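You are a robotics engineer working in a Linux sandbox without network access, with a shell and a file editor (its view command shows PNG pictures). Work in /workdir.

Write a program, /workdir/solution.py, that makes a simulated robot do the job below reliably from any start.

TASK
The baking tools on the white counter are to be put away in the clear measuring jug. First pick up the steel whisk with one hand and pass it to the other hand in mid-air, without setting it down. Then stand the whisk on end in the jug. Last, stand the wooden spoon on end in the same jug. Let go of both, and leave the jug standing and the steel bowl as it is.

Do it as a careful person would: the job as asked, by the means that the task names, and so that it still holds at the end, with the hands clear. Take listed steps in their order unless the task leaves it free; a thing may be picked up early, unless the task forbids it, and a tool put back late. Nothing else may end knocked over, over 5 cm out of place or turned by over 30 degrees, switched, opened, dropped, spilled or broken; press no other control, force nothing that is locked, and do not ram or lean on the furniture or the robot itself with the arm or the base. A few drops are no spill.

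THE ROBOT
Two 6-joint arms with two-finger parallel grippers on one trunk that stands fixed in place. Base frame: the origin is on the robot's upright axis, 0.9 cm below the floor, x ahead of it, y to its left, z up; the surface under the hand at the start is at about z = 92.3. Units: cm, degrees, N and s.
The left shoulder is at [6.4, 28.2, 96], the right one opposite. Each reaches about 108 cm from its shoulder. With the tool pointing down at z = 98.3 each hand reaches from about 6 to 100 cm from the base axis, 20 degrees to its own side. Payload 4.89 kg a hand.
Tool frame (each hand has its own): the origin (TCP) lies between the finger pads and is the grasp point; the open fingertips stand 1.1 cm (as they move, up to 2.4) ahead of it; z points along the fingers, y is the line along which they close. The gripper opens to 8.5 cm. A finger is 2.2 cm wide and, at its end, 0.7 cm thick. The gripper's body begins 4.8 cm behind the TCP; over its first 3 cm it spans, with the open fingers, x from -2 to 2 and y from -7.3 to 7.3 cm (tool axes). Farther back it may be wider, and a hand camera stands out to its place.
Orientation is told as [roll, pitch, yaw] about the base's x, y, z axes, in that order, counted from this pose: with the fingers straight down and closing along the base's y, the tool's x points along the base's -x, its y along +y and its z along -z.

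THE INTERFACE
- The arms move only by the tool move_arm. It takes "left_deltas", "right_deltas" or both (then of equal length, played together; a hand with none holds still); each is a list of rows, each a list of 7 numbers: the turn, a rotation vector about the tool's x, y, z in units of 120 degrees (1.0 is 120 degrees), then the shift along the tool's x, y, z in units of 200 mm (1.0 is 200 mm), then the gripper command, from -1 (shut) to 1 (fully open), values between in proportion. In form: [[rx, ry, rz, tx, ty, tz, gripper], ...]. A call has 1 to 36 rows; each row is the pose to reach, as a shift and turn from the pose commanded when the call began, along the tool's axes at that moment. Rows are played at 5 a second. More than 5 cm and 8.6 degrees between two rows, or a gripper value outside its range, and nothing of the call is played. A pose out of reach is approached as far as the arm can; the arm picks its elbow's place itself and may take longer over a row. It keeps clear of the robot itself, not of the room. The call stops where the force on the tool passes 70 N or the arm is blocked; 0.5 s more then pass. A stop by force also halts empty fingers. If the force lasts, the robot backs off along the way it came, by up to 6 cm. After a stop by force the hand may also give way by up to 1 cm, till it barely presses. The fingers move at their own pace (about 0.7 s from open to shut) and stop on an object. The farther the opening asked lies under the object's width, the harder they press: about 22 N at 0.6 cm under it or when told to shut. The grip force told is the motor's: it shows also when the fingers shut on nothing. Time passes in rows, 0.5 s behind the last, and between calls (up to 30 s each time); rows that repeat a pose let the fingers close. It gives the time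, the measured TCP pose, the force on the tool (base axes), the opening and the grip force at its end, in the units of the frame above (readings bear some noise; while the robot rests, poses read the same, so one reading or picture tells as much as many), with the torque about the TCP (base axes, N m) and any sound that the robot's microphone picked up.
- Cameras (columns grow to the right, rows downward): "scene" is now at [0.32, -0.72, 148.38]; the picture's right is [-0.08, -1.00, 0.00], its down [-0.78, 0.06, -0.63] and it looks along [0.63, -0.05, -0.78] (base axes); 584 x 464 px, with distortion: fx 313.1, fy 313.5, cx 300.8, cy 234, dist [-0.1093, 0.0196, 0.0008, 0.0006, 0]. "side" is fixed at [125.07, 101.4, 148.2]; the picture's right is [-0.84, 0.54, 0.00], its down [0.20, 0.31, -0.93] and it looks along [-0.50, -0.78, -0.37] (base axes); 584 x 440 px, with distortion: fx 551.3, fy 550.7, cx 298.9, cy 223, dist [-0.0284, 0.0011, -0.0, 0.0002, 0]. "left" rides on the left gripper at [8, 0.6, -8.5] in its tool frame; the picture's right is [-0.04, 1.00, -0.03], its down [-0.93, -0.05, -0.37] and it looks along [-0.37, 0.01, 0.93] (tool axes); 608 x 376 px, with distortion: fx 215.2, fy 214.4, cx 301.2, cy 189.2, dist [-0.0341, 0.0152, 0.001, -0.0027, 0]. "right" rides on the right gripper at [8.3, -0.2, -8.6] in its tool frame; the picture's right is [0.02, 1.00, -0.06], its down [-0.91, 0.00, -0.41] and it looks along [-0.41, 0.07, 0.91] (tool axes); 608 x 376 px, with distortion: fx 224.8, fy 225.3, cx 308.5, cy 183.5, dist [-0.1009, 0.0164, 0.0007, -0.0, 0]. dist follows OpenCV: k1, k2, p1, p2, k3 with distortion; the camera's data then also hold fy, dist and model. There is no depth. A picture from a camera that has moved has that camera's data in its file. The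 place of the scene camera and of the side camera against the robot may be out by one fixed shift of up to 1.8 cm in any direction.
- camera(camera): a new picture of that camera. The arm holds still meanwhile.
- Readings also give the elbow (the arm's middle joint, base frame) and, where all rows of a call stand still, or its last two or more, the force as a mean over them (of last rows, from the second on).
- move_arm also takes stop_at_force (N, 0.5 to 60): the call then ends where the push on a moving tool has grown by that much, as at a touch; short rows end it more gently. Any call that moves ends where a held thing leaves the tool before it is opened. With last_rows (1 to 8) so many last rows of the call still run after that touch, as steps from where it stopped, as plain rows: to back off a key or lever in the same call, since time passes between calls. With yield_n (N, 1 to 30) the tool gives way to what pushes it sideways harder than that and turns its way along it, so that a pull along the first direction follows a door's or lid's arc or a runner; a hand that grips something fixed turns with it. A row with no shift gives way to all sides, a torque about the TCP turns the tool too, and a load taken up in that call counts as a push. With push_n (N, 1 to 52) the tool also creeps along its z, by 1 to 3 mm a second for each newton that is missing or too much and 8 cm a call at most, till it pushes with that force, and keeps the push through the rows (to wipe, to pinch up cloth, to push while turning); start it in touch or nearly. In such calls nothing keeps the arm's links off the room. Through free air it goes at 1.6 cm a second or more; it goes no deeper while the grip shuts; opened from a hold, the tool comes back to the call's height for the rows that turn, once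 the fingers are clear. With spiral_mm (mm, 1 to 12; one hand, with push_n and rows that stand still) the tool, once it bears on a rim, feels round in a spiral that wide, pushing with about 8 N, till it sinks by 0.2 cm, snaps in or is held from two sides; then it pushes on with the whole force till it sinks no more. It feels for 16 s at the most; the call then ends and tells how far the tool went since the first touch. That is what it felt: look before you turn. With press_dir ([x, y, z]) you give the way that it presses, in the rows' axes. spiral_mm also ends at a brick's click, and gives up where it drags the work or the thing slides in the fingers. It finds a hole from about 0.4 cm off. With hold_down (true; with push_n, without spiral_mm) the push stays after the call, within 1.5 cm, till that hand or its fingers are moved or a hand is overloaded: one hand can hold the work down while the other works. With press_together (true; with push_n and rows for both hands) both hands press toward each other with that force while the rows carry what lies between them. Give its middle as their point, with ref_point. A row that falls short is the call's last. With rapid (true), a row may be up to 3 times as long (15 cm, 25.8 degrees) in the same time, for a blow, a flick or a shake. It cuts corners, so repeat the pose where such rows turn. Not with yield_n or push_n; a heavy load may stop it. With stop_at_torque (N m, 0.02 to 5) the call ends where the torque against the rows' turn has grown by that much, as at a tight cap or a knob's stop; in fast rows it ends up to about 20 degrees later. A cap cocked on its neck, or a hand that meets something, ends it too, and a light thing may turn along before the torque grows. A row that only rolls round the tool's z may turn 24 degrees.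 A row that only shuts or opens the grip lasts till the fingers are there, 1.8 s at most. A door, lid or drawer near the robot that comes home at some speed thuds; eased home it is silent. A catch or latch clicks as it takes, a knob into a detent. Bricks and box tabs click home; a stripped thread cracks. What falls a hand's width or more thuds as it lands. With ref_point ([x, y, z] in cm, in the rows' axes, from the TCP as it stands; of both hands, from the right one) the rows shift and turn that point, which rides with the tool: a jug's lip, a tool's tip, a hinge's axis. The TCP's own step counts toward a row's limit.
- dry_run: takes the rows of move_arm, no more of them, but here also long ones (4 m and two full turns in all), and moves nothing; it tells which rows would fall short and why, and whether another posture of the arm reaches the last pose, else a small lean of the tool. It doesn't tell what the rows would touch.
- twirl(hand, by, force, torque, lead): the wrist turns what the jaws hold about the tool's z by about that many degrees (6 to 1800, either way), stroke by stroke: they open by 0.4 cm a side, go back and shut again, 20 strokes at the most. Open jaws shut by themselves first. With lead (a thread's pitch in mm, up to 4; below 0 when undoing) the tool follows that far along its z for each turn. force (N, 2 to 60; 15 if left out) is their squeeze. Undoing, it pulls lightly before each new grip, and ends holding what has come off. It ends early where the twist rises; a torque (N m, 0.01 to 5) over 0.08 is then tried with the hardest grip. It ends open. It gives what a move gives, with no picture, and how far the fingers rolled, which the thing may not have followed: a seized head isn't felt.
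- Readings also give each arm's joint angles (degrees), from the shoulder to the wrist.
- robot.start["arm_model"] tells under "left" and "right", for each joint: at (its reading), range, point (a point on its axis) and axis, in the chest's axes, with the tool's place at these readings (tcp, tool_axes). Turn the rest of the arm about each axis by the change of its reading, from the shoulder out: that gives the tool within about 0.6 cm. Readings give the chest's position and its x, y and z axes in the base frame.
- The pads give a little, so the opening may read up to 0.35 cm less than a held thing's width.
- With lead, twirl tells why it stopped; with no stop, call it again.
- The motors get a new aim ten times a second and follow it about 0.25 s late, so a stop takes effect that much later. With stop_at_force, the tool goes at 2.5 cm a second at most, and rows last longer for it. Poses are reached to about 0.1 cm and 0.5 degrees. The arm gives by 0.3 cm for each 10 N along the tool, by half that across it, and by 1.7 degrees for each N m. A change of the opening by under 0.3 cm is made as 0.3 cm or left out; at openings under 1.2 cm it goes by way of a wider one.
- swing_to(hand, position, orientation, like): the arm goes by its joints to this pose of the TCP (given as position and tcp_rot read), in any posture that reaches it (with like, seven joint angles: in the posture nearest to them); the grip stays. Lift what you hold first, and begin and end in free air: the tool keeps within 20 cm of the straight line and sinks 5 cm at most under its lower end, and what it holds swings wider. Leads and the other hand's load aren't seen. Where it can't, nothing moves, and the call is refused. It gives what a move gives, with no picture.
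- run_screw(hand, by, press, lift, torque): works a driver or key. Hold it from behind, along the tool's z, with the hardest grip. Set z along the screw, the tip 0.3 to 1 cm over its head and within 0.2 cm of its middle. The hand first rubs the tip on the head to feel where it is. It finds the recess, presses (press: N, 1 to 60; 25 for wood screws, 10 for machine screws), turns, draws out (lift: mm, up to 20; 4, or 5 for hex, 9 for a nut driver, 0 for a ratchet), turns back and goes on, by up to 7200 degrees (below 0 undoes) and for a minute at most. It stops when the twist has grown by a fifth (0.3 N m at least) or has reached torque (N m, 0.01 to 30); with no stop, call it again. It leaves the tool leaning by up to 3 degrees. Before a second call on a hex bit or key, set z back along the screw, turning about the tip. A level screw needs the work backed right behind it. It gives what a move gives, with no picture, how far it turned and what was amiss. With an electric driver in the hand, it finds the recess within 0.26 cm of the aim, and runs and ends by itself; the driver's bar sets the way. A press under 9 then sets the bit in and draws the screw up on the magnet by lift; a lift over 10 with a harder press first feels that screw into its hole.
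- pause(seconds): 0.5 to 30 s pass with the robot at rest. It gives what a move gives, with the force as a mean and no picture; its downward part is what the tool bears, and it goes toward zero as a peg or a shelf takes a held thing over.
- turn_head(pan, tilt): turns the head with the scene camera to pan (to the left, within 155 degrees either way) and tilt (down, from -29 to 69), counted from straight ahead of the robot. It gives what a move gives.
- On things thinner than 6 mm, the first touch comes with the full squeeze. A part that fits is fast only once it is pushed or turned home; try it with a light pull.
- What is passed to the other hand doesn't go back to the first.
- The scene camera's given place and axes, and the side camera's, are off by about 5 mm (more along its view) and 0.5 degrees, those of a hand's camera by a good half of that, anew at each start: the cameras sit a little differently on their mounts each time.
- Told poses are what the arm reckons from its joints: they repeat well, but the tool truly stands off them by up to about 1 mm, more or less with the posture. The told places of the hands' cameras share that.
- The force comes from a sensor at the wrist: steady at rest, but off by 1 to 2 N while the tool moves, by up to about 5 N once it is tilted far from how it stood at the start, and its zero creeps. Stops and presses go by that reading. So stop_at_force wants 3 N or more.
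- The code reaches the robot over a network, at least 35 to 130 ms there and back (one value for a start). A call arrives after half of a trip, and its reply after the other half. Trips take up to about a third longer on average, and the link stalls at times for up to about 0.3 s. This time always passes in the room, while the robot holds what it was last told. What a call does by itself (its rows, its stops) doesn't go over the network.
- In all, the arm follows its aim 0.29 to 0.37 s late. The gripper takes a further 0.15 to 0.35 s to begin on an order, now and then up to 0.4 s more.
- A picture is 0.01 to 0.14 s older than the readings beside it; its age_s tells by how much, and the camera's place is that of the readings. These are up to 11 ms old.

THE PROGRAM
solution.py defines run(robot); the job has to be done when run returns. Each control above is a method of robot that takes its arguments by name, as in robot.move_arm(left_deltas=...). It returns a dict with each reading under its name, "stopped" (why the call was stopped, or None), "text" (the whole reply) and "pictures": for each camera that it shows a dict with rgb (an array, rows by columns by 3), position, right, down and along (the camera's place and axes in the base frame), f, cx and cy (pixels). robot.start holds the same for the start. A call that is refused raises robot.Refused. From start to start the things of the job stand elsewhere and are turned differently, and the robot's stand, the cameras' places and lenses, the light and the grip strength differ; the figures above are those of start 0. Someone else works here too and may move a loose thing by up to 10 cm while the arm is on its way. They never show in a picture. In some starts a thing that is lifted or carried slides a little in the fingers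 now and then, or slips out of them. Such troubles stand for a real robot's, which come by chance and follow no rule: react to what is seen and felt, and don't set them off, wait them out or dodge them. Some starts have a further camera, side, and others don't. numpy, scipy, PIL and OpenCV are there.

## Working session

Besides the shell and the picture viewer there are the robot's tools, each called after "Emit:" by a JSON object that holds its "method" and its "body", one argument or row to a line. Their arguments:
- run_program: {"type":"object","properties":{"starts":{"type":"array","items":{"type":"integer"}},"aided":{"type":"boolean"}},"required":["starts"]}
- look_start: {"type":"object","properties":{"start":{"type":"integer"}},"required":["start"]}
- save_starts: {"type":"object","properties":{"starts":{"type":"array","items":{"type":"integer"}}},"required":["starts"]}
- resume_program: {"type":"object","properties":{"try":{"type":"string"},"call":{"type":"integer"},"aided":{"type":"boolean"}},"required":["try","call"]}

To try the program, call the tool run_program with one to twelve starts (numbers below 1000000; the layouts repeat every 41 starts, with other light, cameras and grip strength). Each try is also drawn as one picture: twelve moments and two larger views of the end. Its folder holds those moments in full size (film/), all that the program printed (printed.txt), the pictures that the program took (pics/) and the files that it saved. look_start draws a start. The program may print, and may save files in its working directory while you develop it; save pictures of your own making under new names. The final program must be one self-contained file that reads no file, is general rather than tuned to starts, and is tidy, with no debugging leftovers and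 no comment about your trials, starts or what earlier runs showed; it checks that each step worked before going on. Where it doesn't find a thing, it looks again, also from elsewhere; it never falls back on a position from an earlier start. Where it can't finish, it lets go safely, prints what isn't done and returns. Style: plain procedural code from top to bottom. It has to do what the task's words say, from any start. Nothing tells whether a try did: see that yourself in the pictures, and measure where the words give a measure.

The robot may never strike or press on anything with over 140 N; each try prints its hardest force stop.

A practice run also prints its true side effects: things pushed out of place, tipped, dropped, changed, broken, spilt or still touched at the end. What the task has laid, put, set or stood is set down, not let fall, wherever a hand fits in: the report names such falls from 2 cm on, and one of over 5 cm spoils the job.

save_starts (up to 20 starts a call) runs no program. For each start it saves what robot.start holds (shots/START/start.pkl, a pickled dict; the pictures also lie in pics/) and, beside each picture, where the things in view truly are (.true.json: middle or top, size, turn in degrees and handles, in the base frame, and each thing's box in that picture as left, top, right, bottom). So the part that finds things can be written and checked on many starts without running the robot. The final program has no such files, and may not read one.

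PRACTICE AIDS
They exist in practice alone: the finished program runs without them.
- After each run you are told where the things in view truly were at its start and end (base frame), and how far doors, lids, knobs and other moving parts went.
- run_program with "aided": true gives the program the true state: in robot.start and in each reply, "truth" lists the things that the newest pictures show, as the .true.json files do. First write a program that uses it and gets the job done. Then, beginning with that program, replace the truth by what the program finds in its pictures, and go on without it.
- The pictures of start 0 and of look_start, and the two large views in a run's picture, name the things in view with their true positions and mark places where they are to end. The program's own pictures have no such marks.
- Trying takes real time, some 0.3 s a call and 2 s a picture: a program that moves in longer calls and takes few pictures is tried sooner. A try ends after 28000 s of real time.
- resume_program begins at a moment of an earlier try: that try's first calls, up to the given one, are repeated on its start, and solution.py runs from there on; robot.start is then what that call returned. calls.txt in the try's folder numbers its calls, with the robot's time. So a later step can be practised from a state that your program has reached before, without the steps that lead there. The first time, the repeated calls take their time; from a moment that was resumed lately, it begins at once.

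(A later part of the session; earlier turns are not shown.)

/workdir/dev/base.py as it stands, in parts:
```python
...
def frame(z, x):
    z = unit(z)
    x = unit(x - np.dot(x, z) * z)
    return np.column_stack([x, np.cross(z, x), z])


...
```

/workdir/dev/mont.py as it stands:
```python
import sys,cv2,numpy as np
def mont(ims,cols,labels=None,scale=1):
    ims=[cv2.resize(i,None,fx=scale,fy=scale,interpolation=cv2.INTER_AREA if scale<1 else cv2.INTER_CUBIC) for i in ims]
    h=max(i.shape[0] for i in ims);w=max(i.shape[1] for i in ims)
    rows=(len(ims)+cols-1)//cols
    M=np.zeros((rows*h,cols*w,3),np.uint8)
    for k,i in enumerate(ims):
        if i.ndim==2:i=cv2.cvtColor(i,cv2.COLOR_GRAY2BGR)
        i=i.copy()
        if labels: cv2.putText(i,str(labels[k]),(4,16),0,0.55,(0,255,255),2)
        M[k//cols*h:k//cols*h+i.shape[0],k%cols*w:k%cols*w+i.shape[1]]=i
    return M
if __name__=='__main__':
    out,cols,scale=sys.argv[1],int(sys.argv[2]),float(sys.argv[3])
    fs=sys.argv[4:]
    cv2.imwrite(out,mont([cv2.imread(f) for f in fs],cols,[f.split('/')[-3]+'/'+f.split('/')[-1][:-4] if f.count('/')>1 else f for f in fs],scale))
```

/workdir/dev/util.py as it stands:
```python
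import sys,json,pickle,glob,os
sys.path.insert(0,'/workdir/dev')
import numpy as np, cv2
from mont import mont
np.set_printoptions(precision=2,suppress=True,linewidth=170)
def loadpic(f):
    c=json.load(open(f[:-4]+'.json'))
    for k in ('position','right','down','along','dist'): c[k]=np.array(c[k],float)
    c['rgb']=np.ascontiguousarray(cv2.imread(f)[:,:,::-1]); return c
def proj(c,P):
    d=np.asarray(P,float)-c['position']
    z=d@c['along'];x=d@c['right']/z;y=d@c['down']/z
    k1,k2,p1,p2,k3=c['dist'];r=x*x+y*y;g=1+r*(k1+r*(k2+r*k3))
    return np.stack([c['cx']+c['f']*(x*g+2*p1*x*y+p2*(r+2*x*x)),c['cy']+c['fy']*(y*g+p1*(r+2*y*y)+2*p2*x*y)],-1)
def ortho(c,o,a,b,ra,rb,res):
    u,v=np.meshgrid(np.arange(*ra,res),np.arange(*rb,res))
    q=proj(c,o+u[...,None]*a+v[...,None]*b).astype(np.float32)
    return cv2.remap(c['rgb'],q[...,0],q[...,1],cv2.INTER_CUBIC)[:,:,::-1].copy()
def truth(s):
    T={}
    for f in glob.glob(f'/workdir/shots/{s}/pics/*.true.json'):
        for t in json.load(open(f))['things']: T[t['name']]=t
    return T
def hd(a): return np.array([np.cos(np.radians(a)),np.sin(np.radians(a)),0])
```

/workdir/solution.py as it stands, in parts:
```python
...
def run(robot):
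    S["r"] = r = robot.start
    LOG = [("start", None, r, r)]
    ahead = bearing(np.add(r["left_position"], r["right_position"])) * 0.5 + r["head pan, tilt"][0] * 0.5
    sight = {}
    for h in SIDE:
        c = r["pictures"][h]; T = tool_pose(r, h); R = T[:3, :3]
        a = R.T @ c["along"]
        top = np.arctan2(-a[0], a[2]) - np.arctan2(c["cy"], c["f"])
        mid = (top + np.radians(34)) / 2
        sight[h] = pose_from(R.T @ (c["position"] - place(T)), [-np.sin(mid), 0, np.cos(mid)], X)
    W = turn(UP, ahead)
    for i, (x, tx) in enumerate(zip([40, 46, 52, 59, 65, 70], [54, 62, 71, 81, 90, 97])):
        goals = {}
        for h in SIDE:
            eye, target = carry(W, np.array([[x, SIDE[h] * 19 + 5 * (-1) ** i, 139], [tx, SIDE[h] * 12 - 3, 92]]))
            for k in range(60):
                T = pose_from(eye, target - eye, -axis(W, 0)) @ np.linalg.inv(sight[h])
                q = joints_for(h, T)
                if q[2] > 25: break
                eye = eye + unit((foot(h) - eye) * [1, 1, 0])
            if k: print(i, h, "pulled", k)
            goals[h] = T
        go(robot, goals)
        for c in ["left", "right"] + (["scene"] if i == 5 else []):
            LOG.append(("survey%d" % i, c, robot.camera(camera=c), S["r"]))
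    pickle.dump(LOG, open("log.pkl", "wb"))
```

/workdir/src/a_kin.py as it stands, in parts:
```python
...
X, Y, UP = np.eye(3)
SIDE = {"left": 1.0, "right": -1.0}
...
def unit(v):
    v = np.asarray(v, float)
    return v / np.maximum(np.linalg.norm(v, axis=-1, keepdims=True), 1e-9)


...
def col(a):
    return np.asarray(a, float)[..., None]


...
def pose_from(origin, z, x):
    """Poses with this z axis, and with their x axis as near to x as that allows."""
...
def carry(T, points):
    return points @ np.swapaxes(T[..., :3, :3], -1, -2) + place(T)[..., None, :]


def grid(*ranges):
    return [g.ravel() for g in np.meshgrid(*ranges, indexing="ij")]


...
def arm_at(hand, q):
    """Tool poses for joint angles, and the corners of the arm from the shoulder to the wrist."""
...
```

View /tmp/a.png

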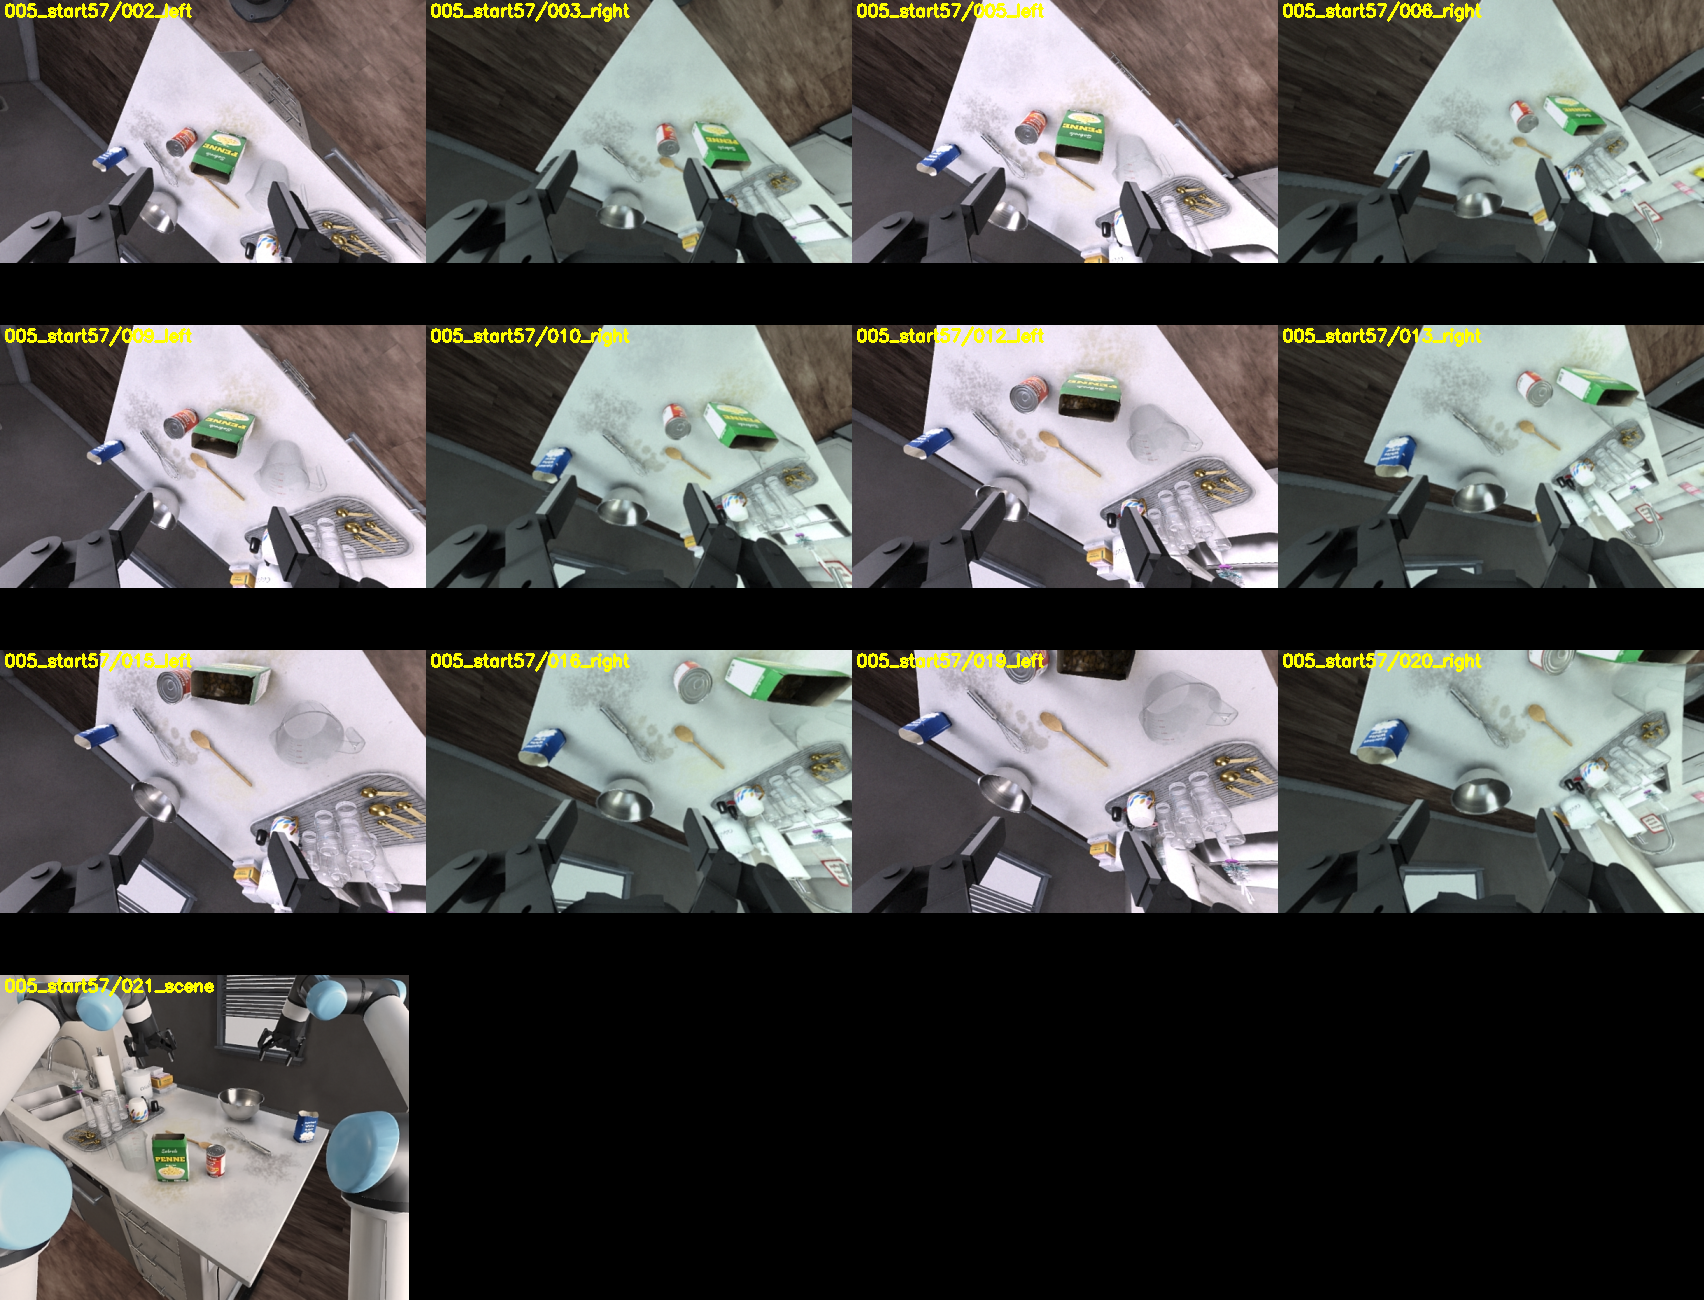

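Emit:
{"method": "run_program", "body": {
  "starts": [41,42,43,44,45,46,47,48,49,50,51,52],
  "aided": true
}}

```text
start 41: the program ran to its end; ended at 12 s after 19 calls; force stops 0; side effects: none; picture: runs/006_start41/film.png
truly, at the start (base frame, cm): whisk middle [55.2, -13.7, 95.0], turned 83.0 degrees; jug top [90.2, 23.9, 92.7], turned -9.0 degrees; wooden spoon middle [75.8, 12.3, 93.1], turned 137.0 degrees; tomato ketchup bottle flip lid middle [68.3, -14.5, 112.4], turned to -0.0 degrees (shut 0.0, open 150.0); tomato ketchup bottle middle [68.3, -14.5, 102.1], turned -33.0 degrees; tumbler middle [74.6, -1.5, 96.9], turned 32.0 degrees
truly, at the end (base frame, cm): whisk middle [55.2, -13.7, 95.0], turned 83.0 degrees; jug top [90.2, 23.9, 92.7], turned -9.0 degrees; wooden spoon middle [75.8, 12.3, 93.1], turned 137.0 degrees; tomato ketchup bottle flip lid middle [68.3, -14.5, 112.4], turned to -0.0 degrees (shut 0.0, open 150.0); tomato ketchup bottle middle [68.3, -14.5, 102.1], turned -33.0 degrees; measuring jug middle [91.6, 23.7, 99.6], turned -9.0 degrees; tumbler middle [74.6, -1.5, 96.9], turned 32.0 degrees
truly, parts that move: tomato ketchup bottle flip lid turns from 0 (shut) to 150 (open) degrees: -0 at the start, -0 to -0 on the way, -0 at the end
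4 right pulled 2
5 left pulled 3
5 right pulled 1

start 42: the program ran to its end; ended at 11 s after 19 calls; force stops 0; side effects: none; picture: runs/006_start42/film.png
truly, at the start (base frame, cm): whisk middle [55.7, -11.1, 95.0], turned 43.0 degrees; jug top [103.5, 7.8, 92.7], turned 130.0 degrees; wooden spoon middle [77.7, -20.2, 93.1], turned 19.0 degrees; snowflake ornament middle [80.9, 4.6, 99.9], turned 104.0 degrees
truly, at the end (base frame, cm): whisk middle [55.7, -11.1, 95.0], turned 43.0 degrees; jug top [103.5, 7.8, 92.7], turned 130.0 degrees; wooden spoon middle [77.7, -20.2, 93.1], turned 19.0 degrees; snowflake ornament middle [80.9, 4.6, 99.9], turned 104.0 degrees
3 left pulled 1
4 left pulled 2
5 left pulled 8

start 43: the program ran to its end; ended at 11 s after 19 calls; force stops 0; side effects: none; picture: runs/006_start43/film.png
truly, at the start (base frame, cm): whisk middle [81.4, -1.1, 94.2], turned 31.0 degrees; jug top [96.3, 18.6, 91.9], turned 49.0 degrees; wooden spoon middle [103.0, -6.5, 92.3], turned 91.0 degrees; candy-striped tree ornament middle [70.7, 12.9, 100.3], turned 169.0 degrees
truly, at the end (base frame, cm): whisk middle [81.4, -1.1, 94.2], turned 31.0 degrees; jug top [96.3, 18.6, 91.9], turned 49.0 degrees; wooden spoon middle [103.0, -6.5, 92.3], turned 91.0 degrees; candy-striped tree ornament middle [70.7, 12.9, 100.3], turned 169.0 degrees; measuring jug middle [97.3, 19.7, 98.8], turned 49.0 degrees
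4 right pulled 4
5 left pulled 2
5 right pulled 4

start 44: the program ran to its end; ended at 11 s after 19 calls; force stops 0; side effects: none; picture: runs/006_start44/film.png
truly, at the start (base frame, cm): whisk middle [64.4, 5.2, 95.1], turned -169.0 degrees; jug top [98.0, 28.1, 92.8], turned 141.0 degrees; wooden spoon middle [87.4, -1.3, 93.2], turned -109.0 degrees; dish soap middle [76.1, 27.1, 103.6], turned 139.0 degrees
truly, at the end (base frame, cm): whisk middle [64.4, 5.2, 95.1], turned -169.0 degrees; jug top [98.0, 28.1, 92.8], turned 141.0 degrees; wooden spoon middle [87.4, -1.3, 93.2], turned -109.0 degrees; dish soap middle [76.1, 27.1, 103.6], turned 139.0 degrees; measuring jug middle [96.9, 29.0, 99.6], turned 141.0 degrees
2 right pulled 1
3 right pulled 2
4 right pulled 9
5 right pulled 9

start 45: the program ran to its end; ended at 13 s after 19 calls; force stops 0; side effects: none; picture: runs/006_start45/film.png
truly, at the start (base frame, cm): whisk middle [64.3, -28.6, 93.3], turned 148.0 degrees; jug top [73.5, 13.3, 91.0], turned -57.0 degrees; wooden spoon middle [96.4, -2.1, 91.4], turned 47.0 degrees; measuring jug middle [74.3, 12.1, 97.9], turned -57.0 degrees; small gingerbread ornament middle [67.1, -5.0, 97.5], turned 160.0 degrees; tumbler middle [73.7, -19.7, 95.2], turned 172.0 degrees
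truly, at the end (base frame, cm): whisk middle [64.3, -28.6, 93.3], turned 148.0 degrees; jug top [73.5, 13.3, 91.0], turned -57.0 degrees; wooden spoon middle [96.4, -2.1, 91.4], turned 47.0 degrees; measuring jug middle [74.3, 12.1, 97.9], turned -57.0 degrees; tumbler middle [73.7, -19.7, 95.2], turned 172.0 degrees; small gingerbread ornament middle [67.1, -5.0, 97.5], turned 160.0 degrees
5 left pulled 6

start 46: the program ran to its end; ended at 14 s after 19 calls; force stops 0; side effects: none; picture: runs/006_start46/film.png
truly, at the start (base frame, cm): whisk middle [60.3, -3.8, 94.9], turned -3.0 degrees; jug top [82.0, 24.1, 92.7], turned -66.0 degrees; wooden spoon middle [86.4, -22.0, 93.0], turned 47.0 degrees
truly, at the end (base frame, cm): whisk middle [60.3, -3.8, 94.9], turned -3.0 degrees; jug top [82.0, 24.1, 92.7], turned -66.0 degrees; wooden spoon middle [86.4, -22.0, 93.0], turned 47.0 degrees; measuring jug middle [82.6, 22.8, 99.5], turned -66.0 degrees
5 left pulled 5

start 47: the program ran to its end; ended at 11 s after 19 calls; force stops 0; side effects: none; picture: runs/006_start47/film.png
truly, at the start (base frame, cm): whisk middle [56.9, -16.9, 95.0], turned 124.0 degrees; jug top [83.6, 23.0, 92.7], turned 112.0 degrees; wooden spoon middle [83.4, -0.4, 93.1], turned 40.0 degrees; lid middle [77.7, -35.4, 102.4], turned -113.0 degrees; spice jar middle [77.7, -35.4, 97.7], turned -113.0 degrees; tumbler middle [66.9, 7.0, 96.9], turned -136.0 degrees; measuring jug middle [83.1, 24.4, 99.6], turned 112.0 degrees
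truly, at the end (base frame, cm): whisk middle [56.9, -16.9, 95.0], turned 124.0 degrees; jug top [83.6, 23.0, 92.7], turned 112.0 degrees; wooden spoon middle [83.4, -0.4, 93.1], turned 40.0 degrees; lid middle [77.7, -35.4, 102.4], turned -113.0 degrees; measuring jug middle [83.1, 24.4, 99.6], turned 112.0 degrees; spice jar middle [77.7, -35.4, 97.7], turned -113.0 degrees; tumbler middle [66.9, 7.0, 96.9], turned -136.0 degrees
4 right pulled 1
5 left pulled 4

start 48: the program ran to its end; ended at 10 s after 19 calls; force stops 0; side effects: none; picture: runs/006_start48/film.png
truly, at the start (base frame, cm): whisk middle [57.1, -2.5, 93.7], turned 81.0 degrees; jug top [77.9, 16.1, 91.4], turned 3.0 degrees; wooden spoon middle [59.8, -28.9, 91.8], turned -165.0 degrees; can of soup middle [73.4, -2.8, 96.5], turned -114.0 degrees; measuring jug middle [79.4, 16.2, 98.3], turned 3.0 degrees; tumbler middle [62.3, -45.4, 95.6], turned -21.0 degrees
truly, at the end (base frame, cm): whisk middle [57.1, -2.5, 93.7], turned 81.0 degrees; jug top [77.9, 16.1, 91.4], turned 3.0 degrees; wooden spoon middle [59.8, -28.9, 91.8], turned -165.0 degrees; measuring jug middle [79.4, 16.2, 98.3], turned 3.0 degrees; can of soup middle [73.4, -2.8, 96.5], turned -114.0 degrees; steel mixing bowl middle [95.6, -32.8, 97.3], turned -38.0 degrees; gingerbread ornament middle [90.5, -5.6, 98.5], turned -34.0 degrees
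5 left pulled 6

start 49: the program ran to its end; ended at 11 s after 19 calls; force stops 0; side effects: none; picture: runs/006_start49/film.png
truly, at the start (base frame, cm): whisk middle [57.6, -19.2, 94.5], turned -70.0 degrees; jug top [97.8, 26.6, 92.3], turned 128.0 degrees; wooden spoon middle [76.1, 0.7, 92.7], turned -176.0 degrees; snowflake ornament middle [66.7, 17.3, 100.0], turned 155.0 degrees; tumbler middle [77.0, -11.1, 96.5], turned 136.0 degrees
truly, at the end (base frame, cm): whisk middle [57.6, -19.2, 94.5], turned -70.0 degrees; jug top [97.8, 26.6, 92.3], turned 128.0 degrees; wooden spoon middle [76.1, 0.7, 92.7], turned -176.0 degrees; snowflake ornament middle [66.7, 17.3, 100.0], turned 155.0 degrees; lid middle [101.6, 8.2, 102.2], turned 139.0 degrees; tumbler middle [77.0, -11.1, 96.5], turned 136.0 degrees; measuring jug middle [96.9, 27.8, 99.1], turned 128.0 degrees
4 right pulled 1
5 left pulled 6
5 right pulled 1

start 50: the program ran to its end; ended at 11 s after 19 calls; force stops 0; side effects: none; picture: runs/006_start50/film.png
truly, at the start (base frame, cm): whisk middle [58.9, 5.2, 94.9], turned -141.0 degrees; jug top [90.5, 14.3, 92.6], turned 64.0 degrees; wooden spoon middle [62.4, -6.3, 93.0], turned -137.0 degrees; lid middle [60.7, -30.4, 102.1], turned -67.0 degrees; spice jar middle [60.7, -30.4, 97.4], turned -67.0 degrees
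truly, at the end (base frame, cm): whisk middle [58.9, 5.2, 94.9], turned -141.0 degrees; jug top [90.5, 14.3, 92.6], turned 64.0 degrees; wooden spoon middle [62.4, -6.3, 93.0], turned -137.0 degrees; lid middle [60.7, -30.4, 102.1], turned -67.0 degrees; steel mixing bowl middle [86.7, -20.8, 98.5], turned -85.0 degrees; measuring jug middle [91.1, 15.6, 99.5], turned 64.0 degrees; spice jar middle [60.7, -30.4, 97.4], turned -67.0 degrees
5 left pulled 5

start 51: the program ran to its end; ended at 12 s after 19 calls; force stops 0; side effects: none; picture: runs/006_start51/film.png
truly, at the start (base frame, cm): whisk middle [50.1, -12.8, 93.9], turned -137.0 degrees; jug top [86.2, 6.4, 91.7], turned 36.0 degrees; wooden spoon middle [72.4, -20.4, 92.0], turned 31.0 degrees; tomato ketchup bottle flip lid middle [75.3, -43.6, 111.3], turned to -0.0 degrees (shut 0.0, open 150.0); tomato ketchup bottle middle [75.3, -43.6, 101.0], turned 176.0 degrees
truly, at the end (base frame, cm): whisk middle [50.1, -12.8, 93.9], turned -137.0 degrees; jug top [86.2, 6.4, 91.7], turned 36.0 degrees; wooden spoon middle [72.4, -20.4, 92.0], turned 31.0 degrees; tomato ketchup bottle flip lid middle [75.3, -43.6, 111.3], turned to -0.0 degrees (shut 0.0, open 150.0); tomato ketchup bottle middle [75.3, -43.6, 101.0], turned 176.0 degrees; measuring jug middle [87.4, 7.3, 98.5], turned 36.0 degrees
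truly, parts that move: tomato ketchup bottle flip lid turns from 0 (shut) to 150 (open) degrees: -0 at the start, -0 to -0 on the way, -0 at the end
3 left pulled 4
4 left pulled 4
5 left pulled 10

start 52: the program ran to its end; ended at 12 s after 19 calls; force stops 0; side effects: none; picture: runs/006_start52/film.png
truly, at the start (base frame, cm): whisk middle [53.5, -21.9, 94.4], turned 97.0 degrees; jug top [98.3, 17.5, 92.2], turned 42.0 degrees; wooden spoon middle [76.7, 0.1, 92.6], turned 151.0 degrees; tomato ketchup bottle flip lid middle [70.0, -18.9, 111.8], turned to -0.0 degrees (shut 0.0, open 150.0); tomato ketchup bottle middle [70.0, -19.0, 101.5], turned -169.0 degrees; measuring jug middle [99.4, 18.5, 99.0], turned 42.0 degrees
truly, at the end (base frame, cm): whisk middle [53.5, -21.9, 94.4], turned 97.0 degrees; jug top [98.3, 17.5, 92.2], turned 42.0 degrees; wooden spoon middle [76.7, 0.1, 92.6], turned 151.0 degrees; tomato ketchup bottle flip lid middle [70.0, -18.9, 111.8], turned to -0.0 degrees (shut 0.0, open 150.0); tomato ketchup bottle middle [70.0, -19.0, 101.5], turned -169.0 degrees; can of kidney beans middle [72.1, -40.5, 97.3], turned 65.0 degrees; steel mixing bowl middle [93.7, -25.1, 98.0], turned -21.0 degrees; measuring jug middle [99.4, 18.5, 99.0], turned 42.0 degrees
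truly, parts that move: tomato ketchup bottle flip lid turns from 0 (shut) to 150 (open) degrees: -0 at the start, -0 to -0 on the way, -0 at the end
3 left pulled 1
4 left pulled 2
5 left pulled 8
```

```bash
cd /workdir; ls runs
```

```text
004_start0
005_start57
005_start62
006_start41
006_start42
006_start43
006_start44
006_start45
006_start46
006_start47
006_start48
006_start49
006_start50
006_start51
006_start52
```

```bash
cd /workdir; cat > src/b_body.py <<'E'


def hand_balls(opening):
    """Balls (x, y, z, radius) round a gripper and its camera, in the tool frame; the fingertips come first."""
    gap = opening / 2
    ahead = fingertips_ahead(opening)
    balls = [(0, s * (gap + 0.3), ahead - back, 1.1) for back in (1.0, 3.0) for s in (-1, 1)]
    balls += [(0, s * y, z, r) for s in (-1, 1)
              for y, z, r in ((gap + 1.2, ahead - 5.6, 2.0), (3.4 + 0.45 * gap, -7.0, 2.2), (4.6, -9.5, 2.2))]
    balls += [(0, 0, -8.0, 3.2), (8.6, 0, -9.8, 3.5), (4.8, 0, -12.5, 2.5)]
    balls += [(0, 0, -z, 4.5) for z in (12, 16, 20, 24.5)]
    return np.array(balls, float)


def fingertips_ahead(opening):
    return np.sqrt(5.7 ** 2 - (opening / 2 - 0.6) ** 2) - 3.3


def moved_balls(T, balls):
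    points = carry(T, balls[:, :3])
    return np.concatenate([points, np.broadcast_to(balls[:, 3:], points.shape[:-1] + (1,))], -1)


def arm_balls(hand, q, opening):
    """Balls round the hand and the whole arm, in the base frame."""
    T, corners = arm_at(hand, q)
    parts = [moved_balls(T, hand_balls(opening))]
    for link, steps, radius in ((0, np.linspace(0.4, 1, 5), 6.0), (1, [-0.1, 0.4, 0.8], 6.0),
                                (2, np.linspace(0.12, 1, 8), 4.5), (3, [-0.1, 0.35, 0.7], 4.5),
                                (4, [-0.15, 0.25, 0.65], 4.5)):
        a, b = corners[..., link, None, :], corners[..., link + 1, None, :]
        points = a + col(steps) * (b - a)
        parts.append(np.concatenate([points, np.full(points.shape[:-1] + (1,), radius)], -1))
    return np.concatenate(parts, -2)


def tool_pose(reading, hand):
    R = Rotation.from_euler("xyz", reading[hand + "_tcp_rot"], degrees=True).as_matrix()
    return pose_from(reading[hand + "_position"], -R[:, 2], -R[:, 0])


def joint_angles(reading, hand):
    return np.delete(reading[hand + "_joint angles"], 2)
E
cat > src/c_view.py <<'E'


# ---------------------------------------------------------------- pictures

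def blur(image, sigma):
    return cv2.GaussianBlur(image, (0, 0), sigma)


def project(view, points):
    p = (points - view.eye) @ view.matrix.T
    return np.where(p[..., 2:] > 1, p[..., :2] / np.maximum(p[..., 2:], 1), -1e4)


def sample(image, pixels):
    """Image values at pixel positions of any shape; 0 outside the image."""
    flat = pixels.reshape(-1, 2).astype(np.float32)
    padded = np.pad(flat, ((0, -len(flat) % 4096), (0, 0))).reshape(-1, 4096, 2)
    values = cv2.remap(image, padded, None, cv2.INTER_LINEAR).reshape((-1,) + image.shape[2:])
    return values[:len(flat)].reshape(pixels.shape[:-1] + image.shape[2:])


def hide_robot(view, reading):
    """Takes the robot's own hands and arms out of the view's valid pixels."""
    dome = unit(np.column_stack(grid([-1, 0, 1], [-1, 0, 1], [-1, 0, 1])))
    for hand in SIDE:
        opening = reading[hand + "_grip_width"]
        balls = arm_balls(hand, joint_angles(reading, hand), opening)
        shapes = list(balls[:, None, :3] + 1.15 * balls[:, None, 3:] * dome)
        if hand == view.name:
            gap, tip = opening / 2, fingertips_ahead(opening)
            boxes = [((-2.4, 2.4), (-7.5, 7.5), (-7, -4.5))]
            for s in (-1, 1):
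                boxes += [((-1.4, 1.4), (s * (gap - 0.3), s * (gap + 1.1)), (tip - 4.5, tip + 0.3)),
                          ((-2.2, 2.2), (s * (gap - 1.2), s * (gap + 3.4)), (-7, tip - 3.6))]
            shapes = shapes[len(hand_balls(opening)):]
            shapes += [carry(tool_pose(reading, hand), np.column_stack(grid(*box))) for box in boxes]
        for shape in shapes:
            pixels = project(view, shape)
            pixels = pixels[np.abs(pixels).max(1) < 5000]
            if len(pixels) > 2:
                cv2.fillConvexPoly(view.valid, cv2.convexHull(pixels.astype(np.int32)), 0)


def make_view(name, picture, reading):
    """A picture freed of distortion, with its colours counted from the counter's white."""
    border = 30
    rgb = picture["rgb"].astype(np.float32)
    lens = np.array([[picture["f"], 0, picture["cx"]], [0, picture.get("fy", picture["f"]), picture["cy"]], [0, 0, 1]])
    ideal = lens + np.outer([border, border, 0], UP)
    size = (rgb.shape[1] + 2 * border, rgb.shape[0] + 2 * border)
    u, v = cv2.initUndistortRectifyMap(lens, np.array(picture.get("dist", np.zeros(5)), float), None, ideal, size,
                                       cv2.CV_32FC1)
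    valid = (u > 1) & (v > 1) & (u < rgb.shape[1] - 2) & (v < rgb.shape[0] - 2)
    rgb = np.maximum(cv2.remap(rgb, u, v, cv2.INTER_CUBIC, borderMode=cv2.BORDER_REPLICATE), 0) + 12
    view = SimpleNamespace(name=name, eye=np.array(picture["position"], float), valid=valid.astype(np.float32),
                           focus=picture["f"],
                           matrix=ideal @ np.array([picture["right"], picture["down"], picture["along"]]))
    hide_robot(view, reading)
    light = rgb.mean(-1)
    low, high = np.percentile(light[valid], [80, 97])
    view.colour = np.log(rgb / np.median(rgb[valid & (light >= low) & (light <= high)], axis=0))
    view.grey = view.colour.mean(-1)
    return view
E
cat > src/d_map.py <<'E'


# ---------------------------------------------------------------- the counter and what stands on it

def stereo_points(view, others):
    """Points in space for the textured pixels of a view, by sweeping level planes through its neighbours."""
    def pattern(v):
        small = cv2.pyrDown(v.grey + 0.5 * (v.colour[..., 2] - v.colour[..., 0]))
        valid = cv2.erode(v.valid[::2, ::2], np.ones((5, 5)))
        detail = small - blur(small, 1.6)
        return detail / np.sqrt(blur(detail * detail, 2.0) + 0.012 ** 2) * valid, valid

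    def window(image):
        return cv2.blur(image, (7, 7))

    half = np.diag([0.5, 0.5, 1.0])
    to_ray = np.linalg.inv(half @ view.matrix)
    own, own_valid = pattern(view)
    own_power = window(own * own)
    patterns = [pattern(v) for v in others]
    nearness = np.linspace(1 / 150, 1 / 14, 96)
    scores = []
    for near in nearness:
        total, count = np.zeros_like(own), np.zeros_like(own)
        for v, (image, valid) in zip(others, patterns):
            warp = half @ v.matrix @ (np.eye(3) - near * np.outer(view.eye - v.eye, UP)) @ to_ray
            image = cv2.warpPerspective(image, warp, own.shape[::-1], flags=cv2.INTER_LINEAR | cv2.WARP_INVERSE_MAP)
            valid = cv2.warpPerspective(valid, warp, own.shape[::-1], flags=cv2.INTER_NEAREST | cv2.WARP_INVERSE_MAP)
            total += valid * 2 * window(own * image) / (own_power + window(image * image) + 0.02)
            count += valid
        scores.append(total / np.maximum(count, 2.0) - 0.25 / np.maximum(count, 1))
    scores = np.array(scores)
    best = scores.argmax(0)
    rows, cols = np.nonzero((scores.max(0) > 0.66) & (own_valid > 0) & (np.abs(own) > 0.25)
                            & (best > 0) & (best < len(nearness) - 1))
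    best, scores = best[rows, cols], scores[:, rows, cols]
    below, peak, above = (scores[best + k, np.arange(len(best))] for k in (-1, 0, 1))
    rival = np.where(np.abs(col(np.arange(len(nearness))) - best) > 3, scores, -1).max(0, initial=-1)
    level = best + 0.5 * (below - above) / (below - 2 * peak + above - 1e-6)
    rays = np.column_stack([cols, rows, np.ones(len(rows))]) @ to_ray.T
    keep = (peak - rival > 0.12) & (unit(rays)[:, 2] < -0.2)
    drop = 1 / np.interp(level[keep], np.arange(len(nearness)), nearness)
    return view.eye - rays[keep] * col(drop / rays[keep, 2])
E
cat > dev/load.py <<'E'
from util import *
def code():
    g={'__name__':'sol'}
    src=''.join(open(f).read() for f in sorted(glob.glob('/workdir/src/*.py')))
    open('/tmp/sol_all.py','w').write(src)
    exec(compile(src,'/tmp/sol_all.py','exec'),g); return g
G=code(); globals().update({k:v for k,v in G.items() if not k.startswith('__')})
def surveys():
    return sorted([d for d in glob.glob('/workdir/runs/*') if os.path.exists(d+'/log.pkl')],key=lambda d:int(d.split('start')[1]))
def survey_views(d):
    L=pickle.load(open(d+'/log.pkl','rb'))
    V=[make_view(c,r['pictures'][c],st) for tag,c,r,st in L[1:]]
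    T=truth(int(d.split('start')[1])%41)
    for _,_,r,_ in L:
        t=r['truth']
        for x in (t if isinstance(t,list) else t['things']): T[x['name']]=x
    return V,T,L
def show(v): return np.clip(np.exp(v.colour)*200,0,255).astype(np.uint8)[:,:,::-1].copy()
E
cat > /tmp/t.py <<'E'
import sys,time;sys.path.insert(0,'/workdir/dev')
from load import *
ims=[];ms=[]
for d in surveys()[:12]:
    V,T,L=survey_views(d)
    if len(ms)<6:
        for v in (V[3],V[10],V[12]):
            im=show(v);im[v.valid==0]=im[v.valid==0]//2+np.uint8([0,0,90]);ms.append(im)
    t=time.time();P=[];zs=[]
    for h in SIDE:
        H=[v for v in V if v.name==h];Q=[]
        for i,v in enumerate(H):
            o=sorted([w for w in H if w is not v],key=lambda w:np.linalg.norm(w.eye-v.eye))[:4]
            Q.append(stereo_points(v,o))
        Q=np.concatenate(Q);P.append(Q)
        hist,e=np.histogram(Q[:,2],np.arange(84,100,0.1));zs.append(e[ndimage.gaussian_filter1d(hist*1.0,3).argmax()]+0.05)
    P=np.concatenate(P);z0=T['whisk']['foot_top_z'][0]
    print(d,len(P),np.array(zs)-z0,time.time()-t)
    im=np.zeros((440,560,3),np.uint8);P=P[np.argsort(P[:,2])];P=P[P[:,2]>z0-3]
    r=((135-P[:,0])*4).astype(int);c=((70-P[:,1])*4).astype(int);k=(r>=0)&(r<440)&(c>=0)&(c<560)
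    im[r[k],c[k]]=cv2.applyColorMap(np.clip((P[k,2]-z0+3)*8,0,255).astype(np.uint8)[:,None],cv2.COLORMAP_JET)[:,0]
    for n,x in T.items():
        if 'centre' in x and 'size' in x: cv2.putText(im,n[:8],(int((70-x['centre'][1])*4)+15,int((135-x['centre'][0])*4)),0,0.4,(255,255,255))
    ims.append(im)
cv2.imwrite('/tmp/a.png',mont(ims[:9],3));cv2.imwrite('/tmp/b.png',mont(ms,3,scale=0.7))
E
python3 /tmp/t.py
```

```text
/workdir/runs/006_start41 147533 [0.05 0.25] 5.617516040802002
/workdir/runs/006_start42 135171 [ 0.55 -0.25] 5.6512610912323
/workdir/runs/006_start43 124194 [-0.05 -0.55] 5.926125764846802
/workdir/runs/006_start44 114474 [ 0.25 -0.55] 5.592712163925171
/workdir/runs/006_start45 115986 [0.45 0.15] 5.918542385101318
/workdir/runs/006_start46 95265 [-0.05 -0.65] 5.671191453933716
/workdir/runs/006_start47 128864 [0.05 0.05] 5.882229328155518
/workdir/runs/006_start48 87877 [0.45 0.35] 5.485058307647705
/workdir/runs/006_start49 132614 [ 0.15 -0.65] 5.639760732650757
/workdir/runs/006_start50 118337 [ 0.65 -0.35] 5.53260350227356
/workdir/runs/006_start51 132533 [-0.15  0.25] 5.537869215011597
/workdir/runs/006_start52 145665 [ 0.35 -0.45] 5.897732973098755
```

View /tmp/a.png

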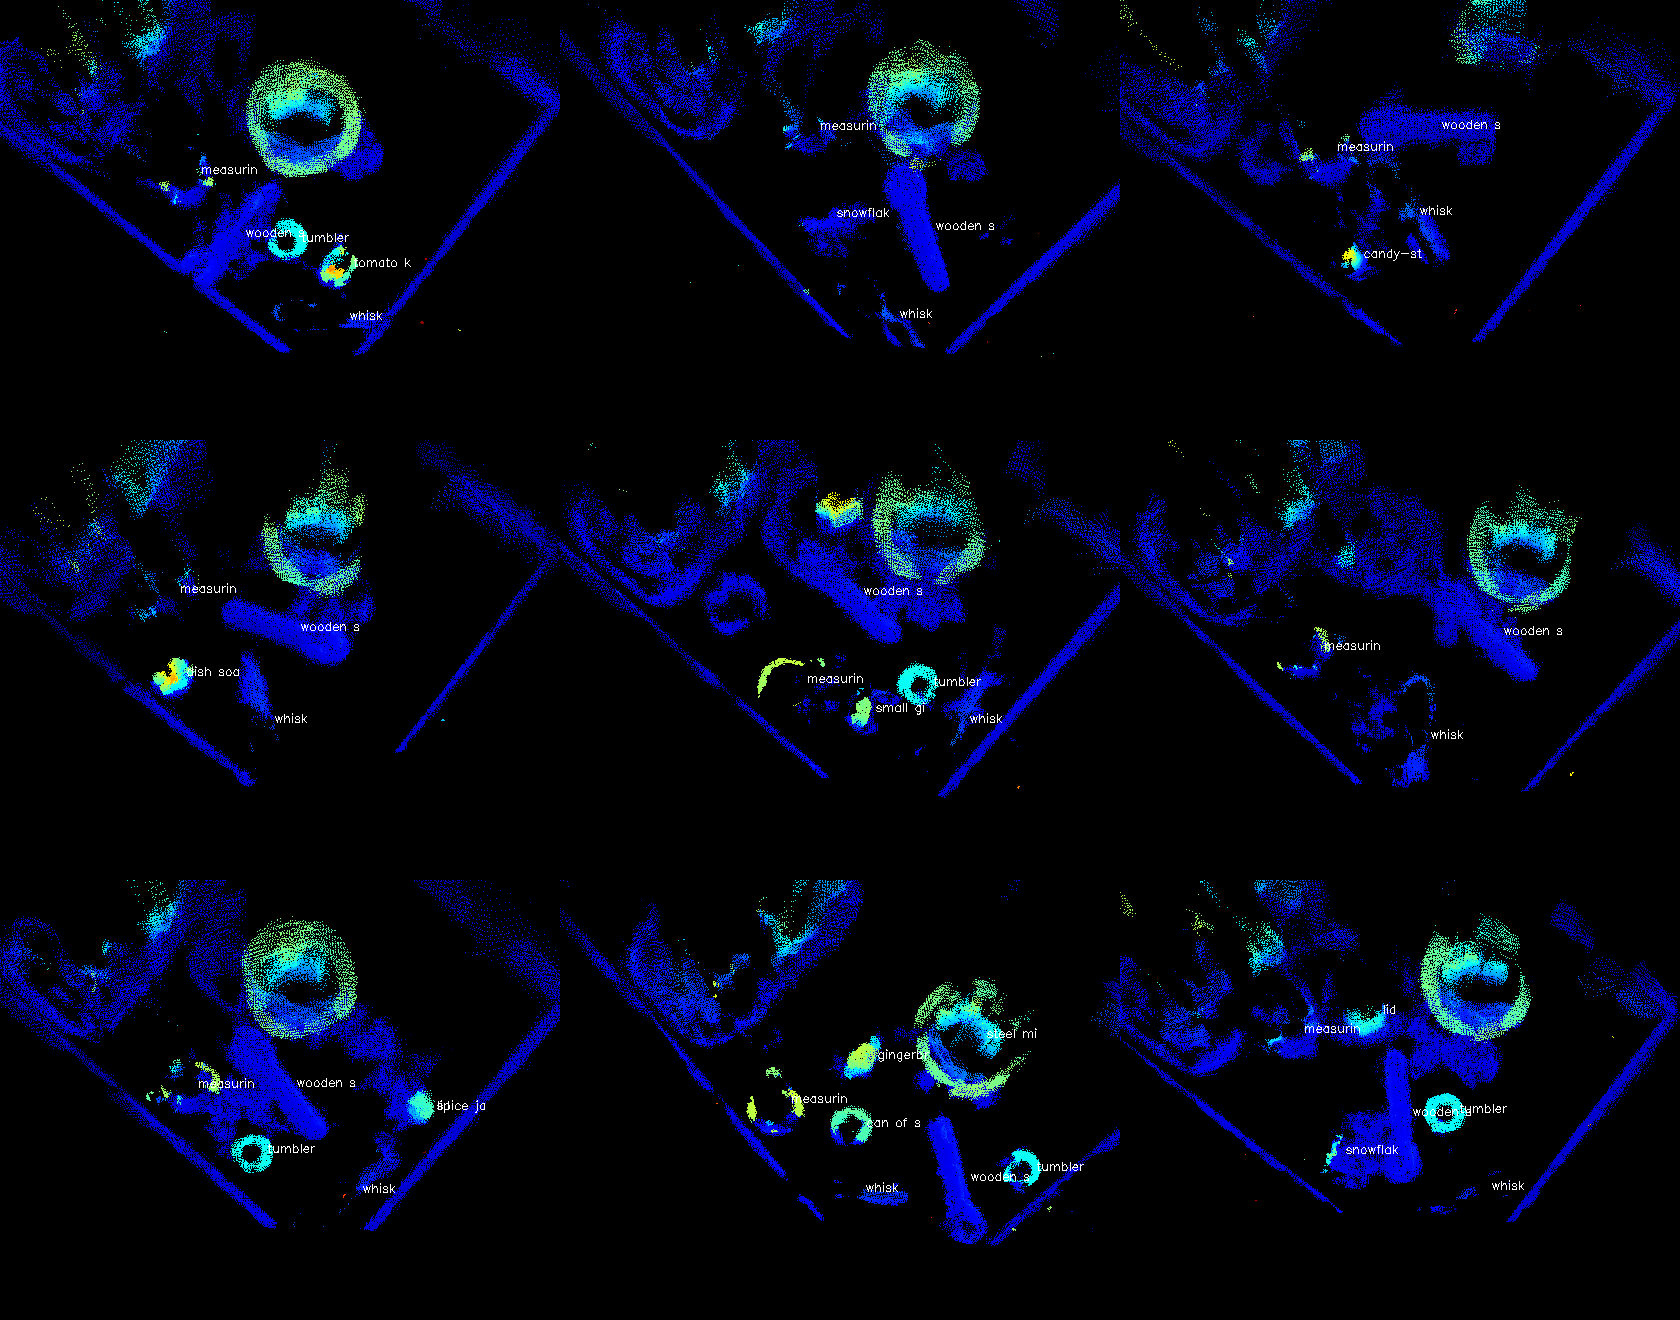

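View /tmp/b.png

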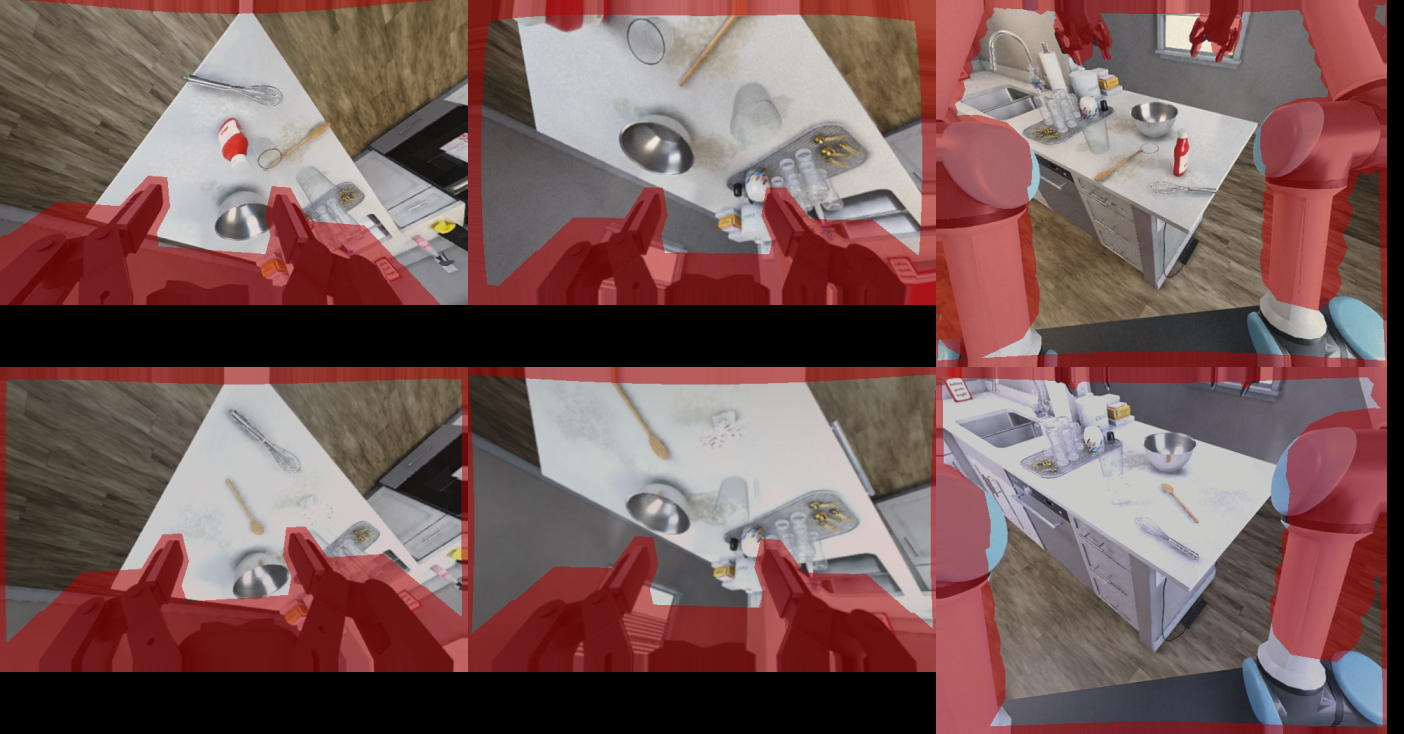

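```bash
cd /workdir; python3 - <<'E'
s=open('solution.py').read()
s=s.replace("zip([40, 46, 52, 59, 65, 70], [54, 62, 71, 81, 90, 97])","zip([36, 40, 44, 49, 54, 59, 64, 68], [48, 52, 58, 68, 78, 86, 92, 96])").replace("5 * (-1) ** i","3 * (-1) ** i").replace('            if k: print(i, h, "pulled", k)\n','').replace("139]","138]")
open('solution.py','w').write(s)
E
```

```text
(no output)
```

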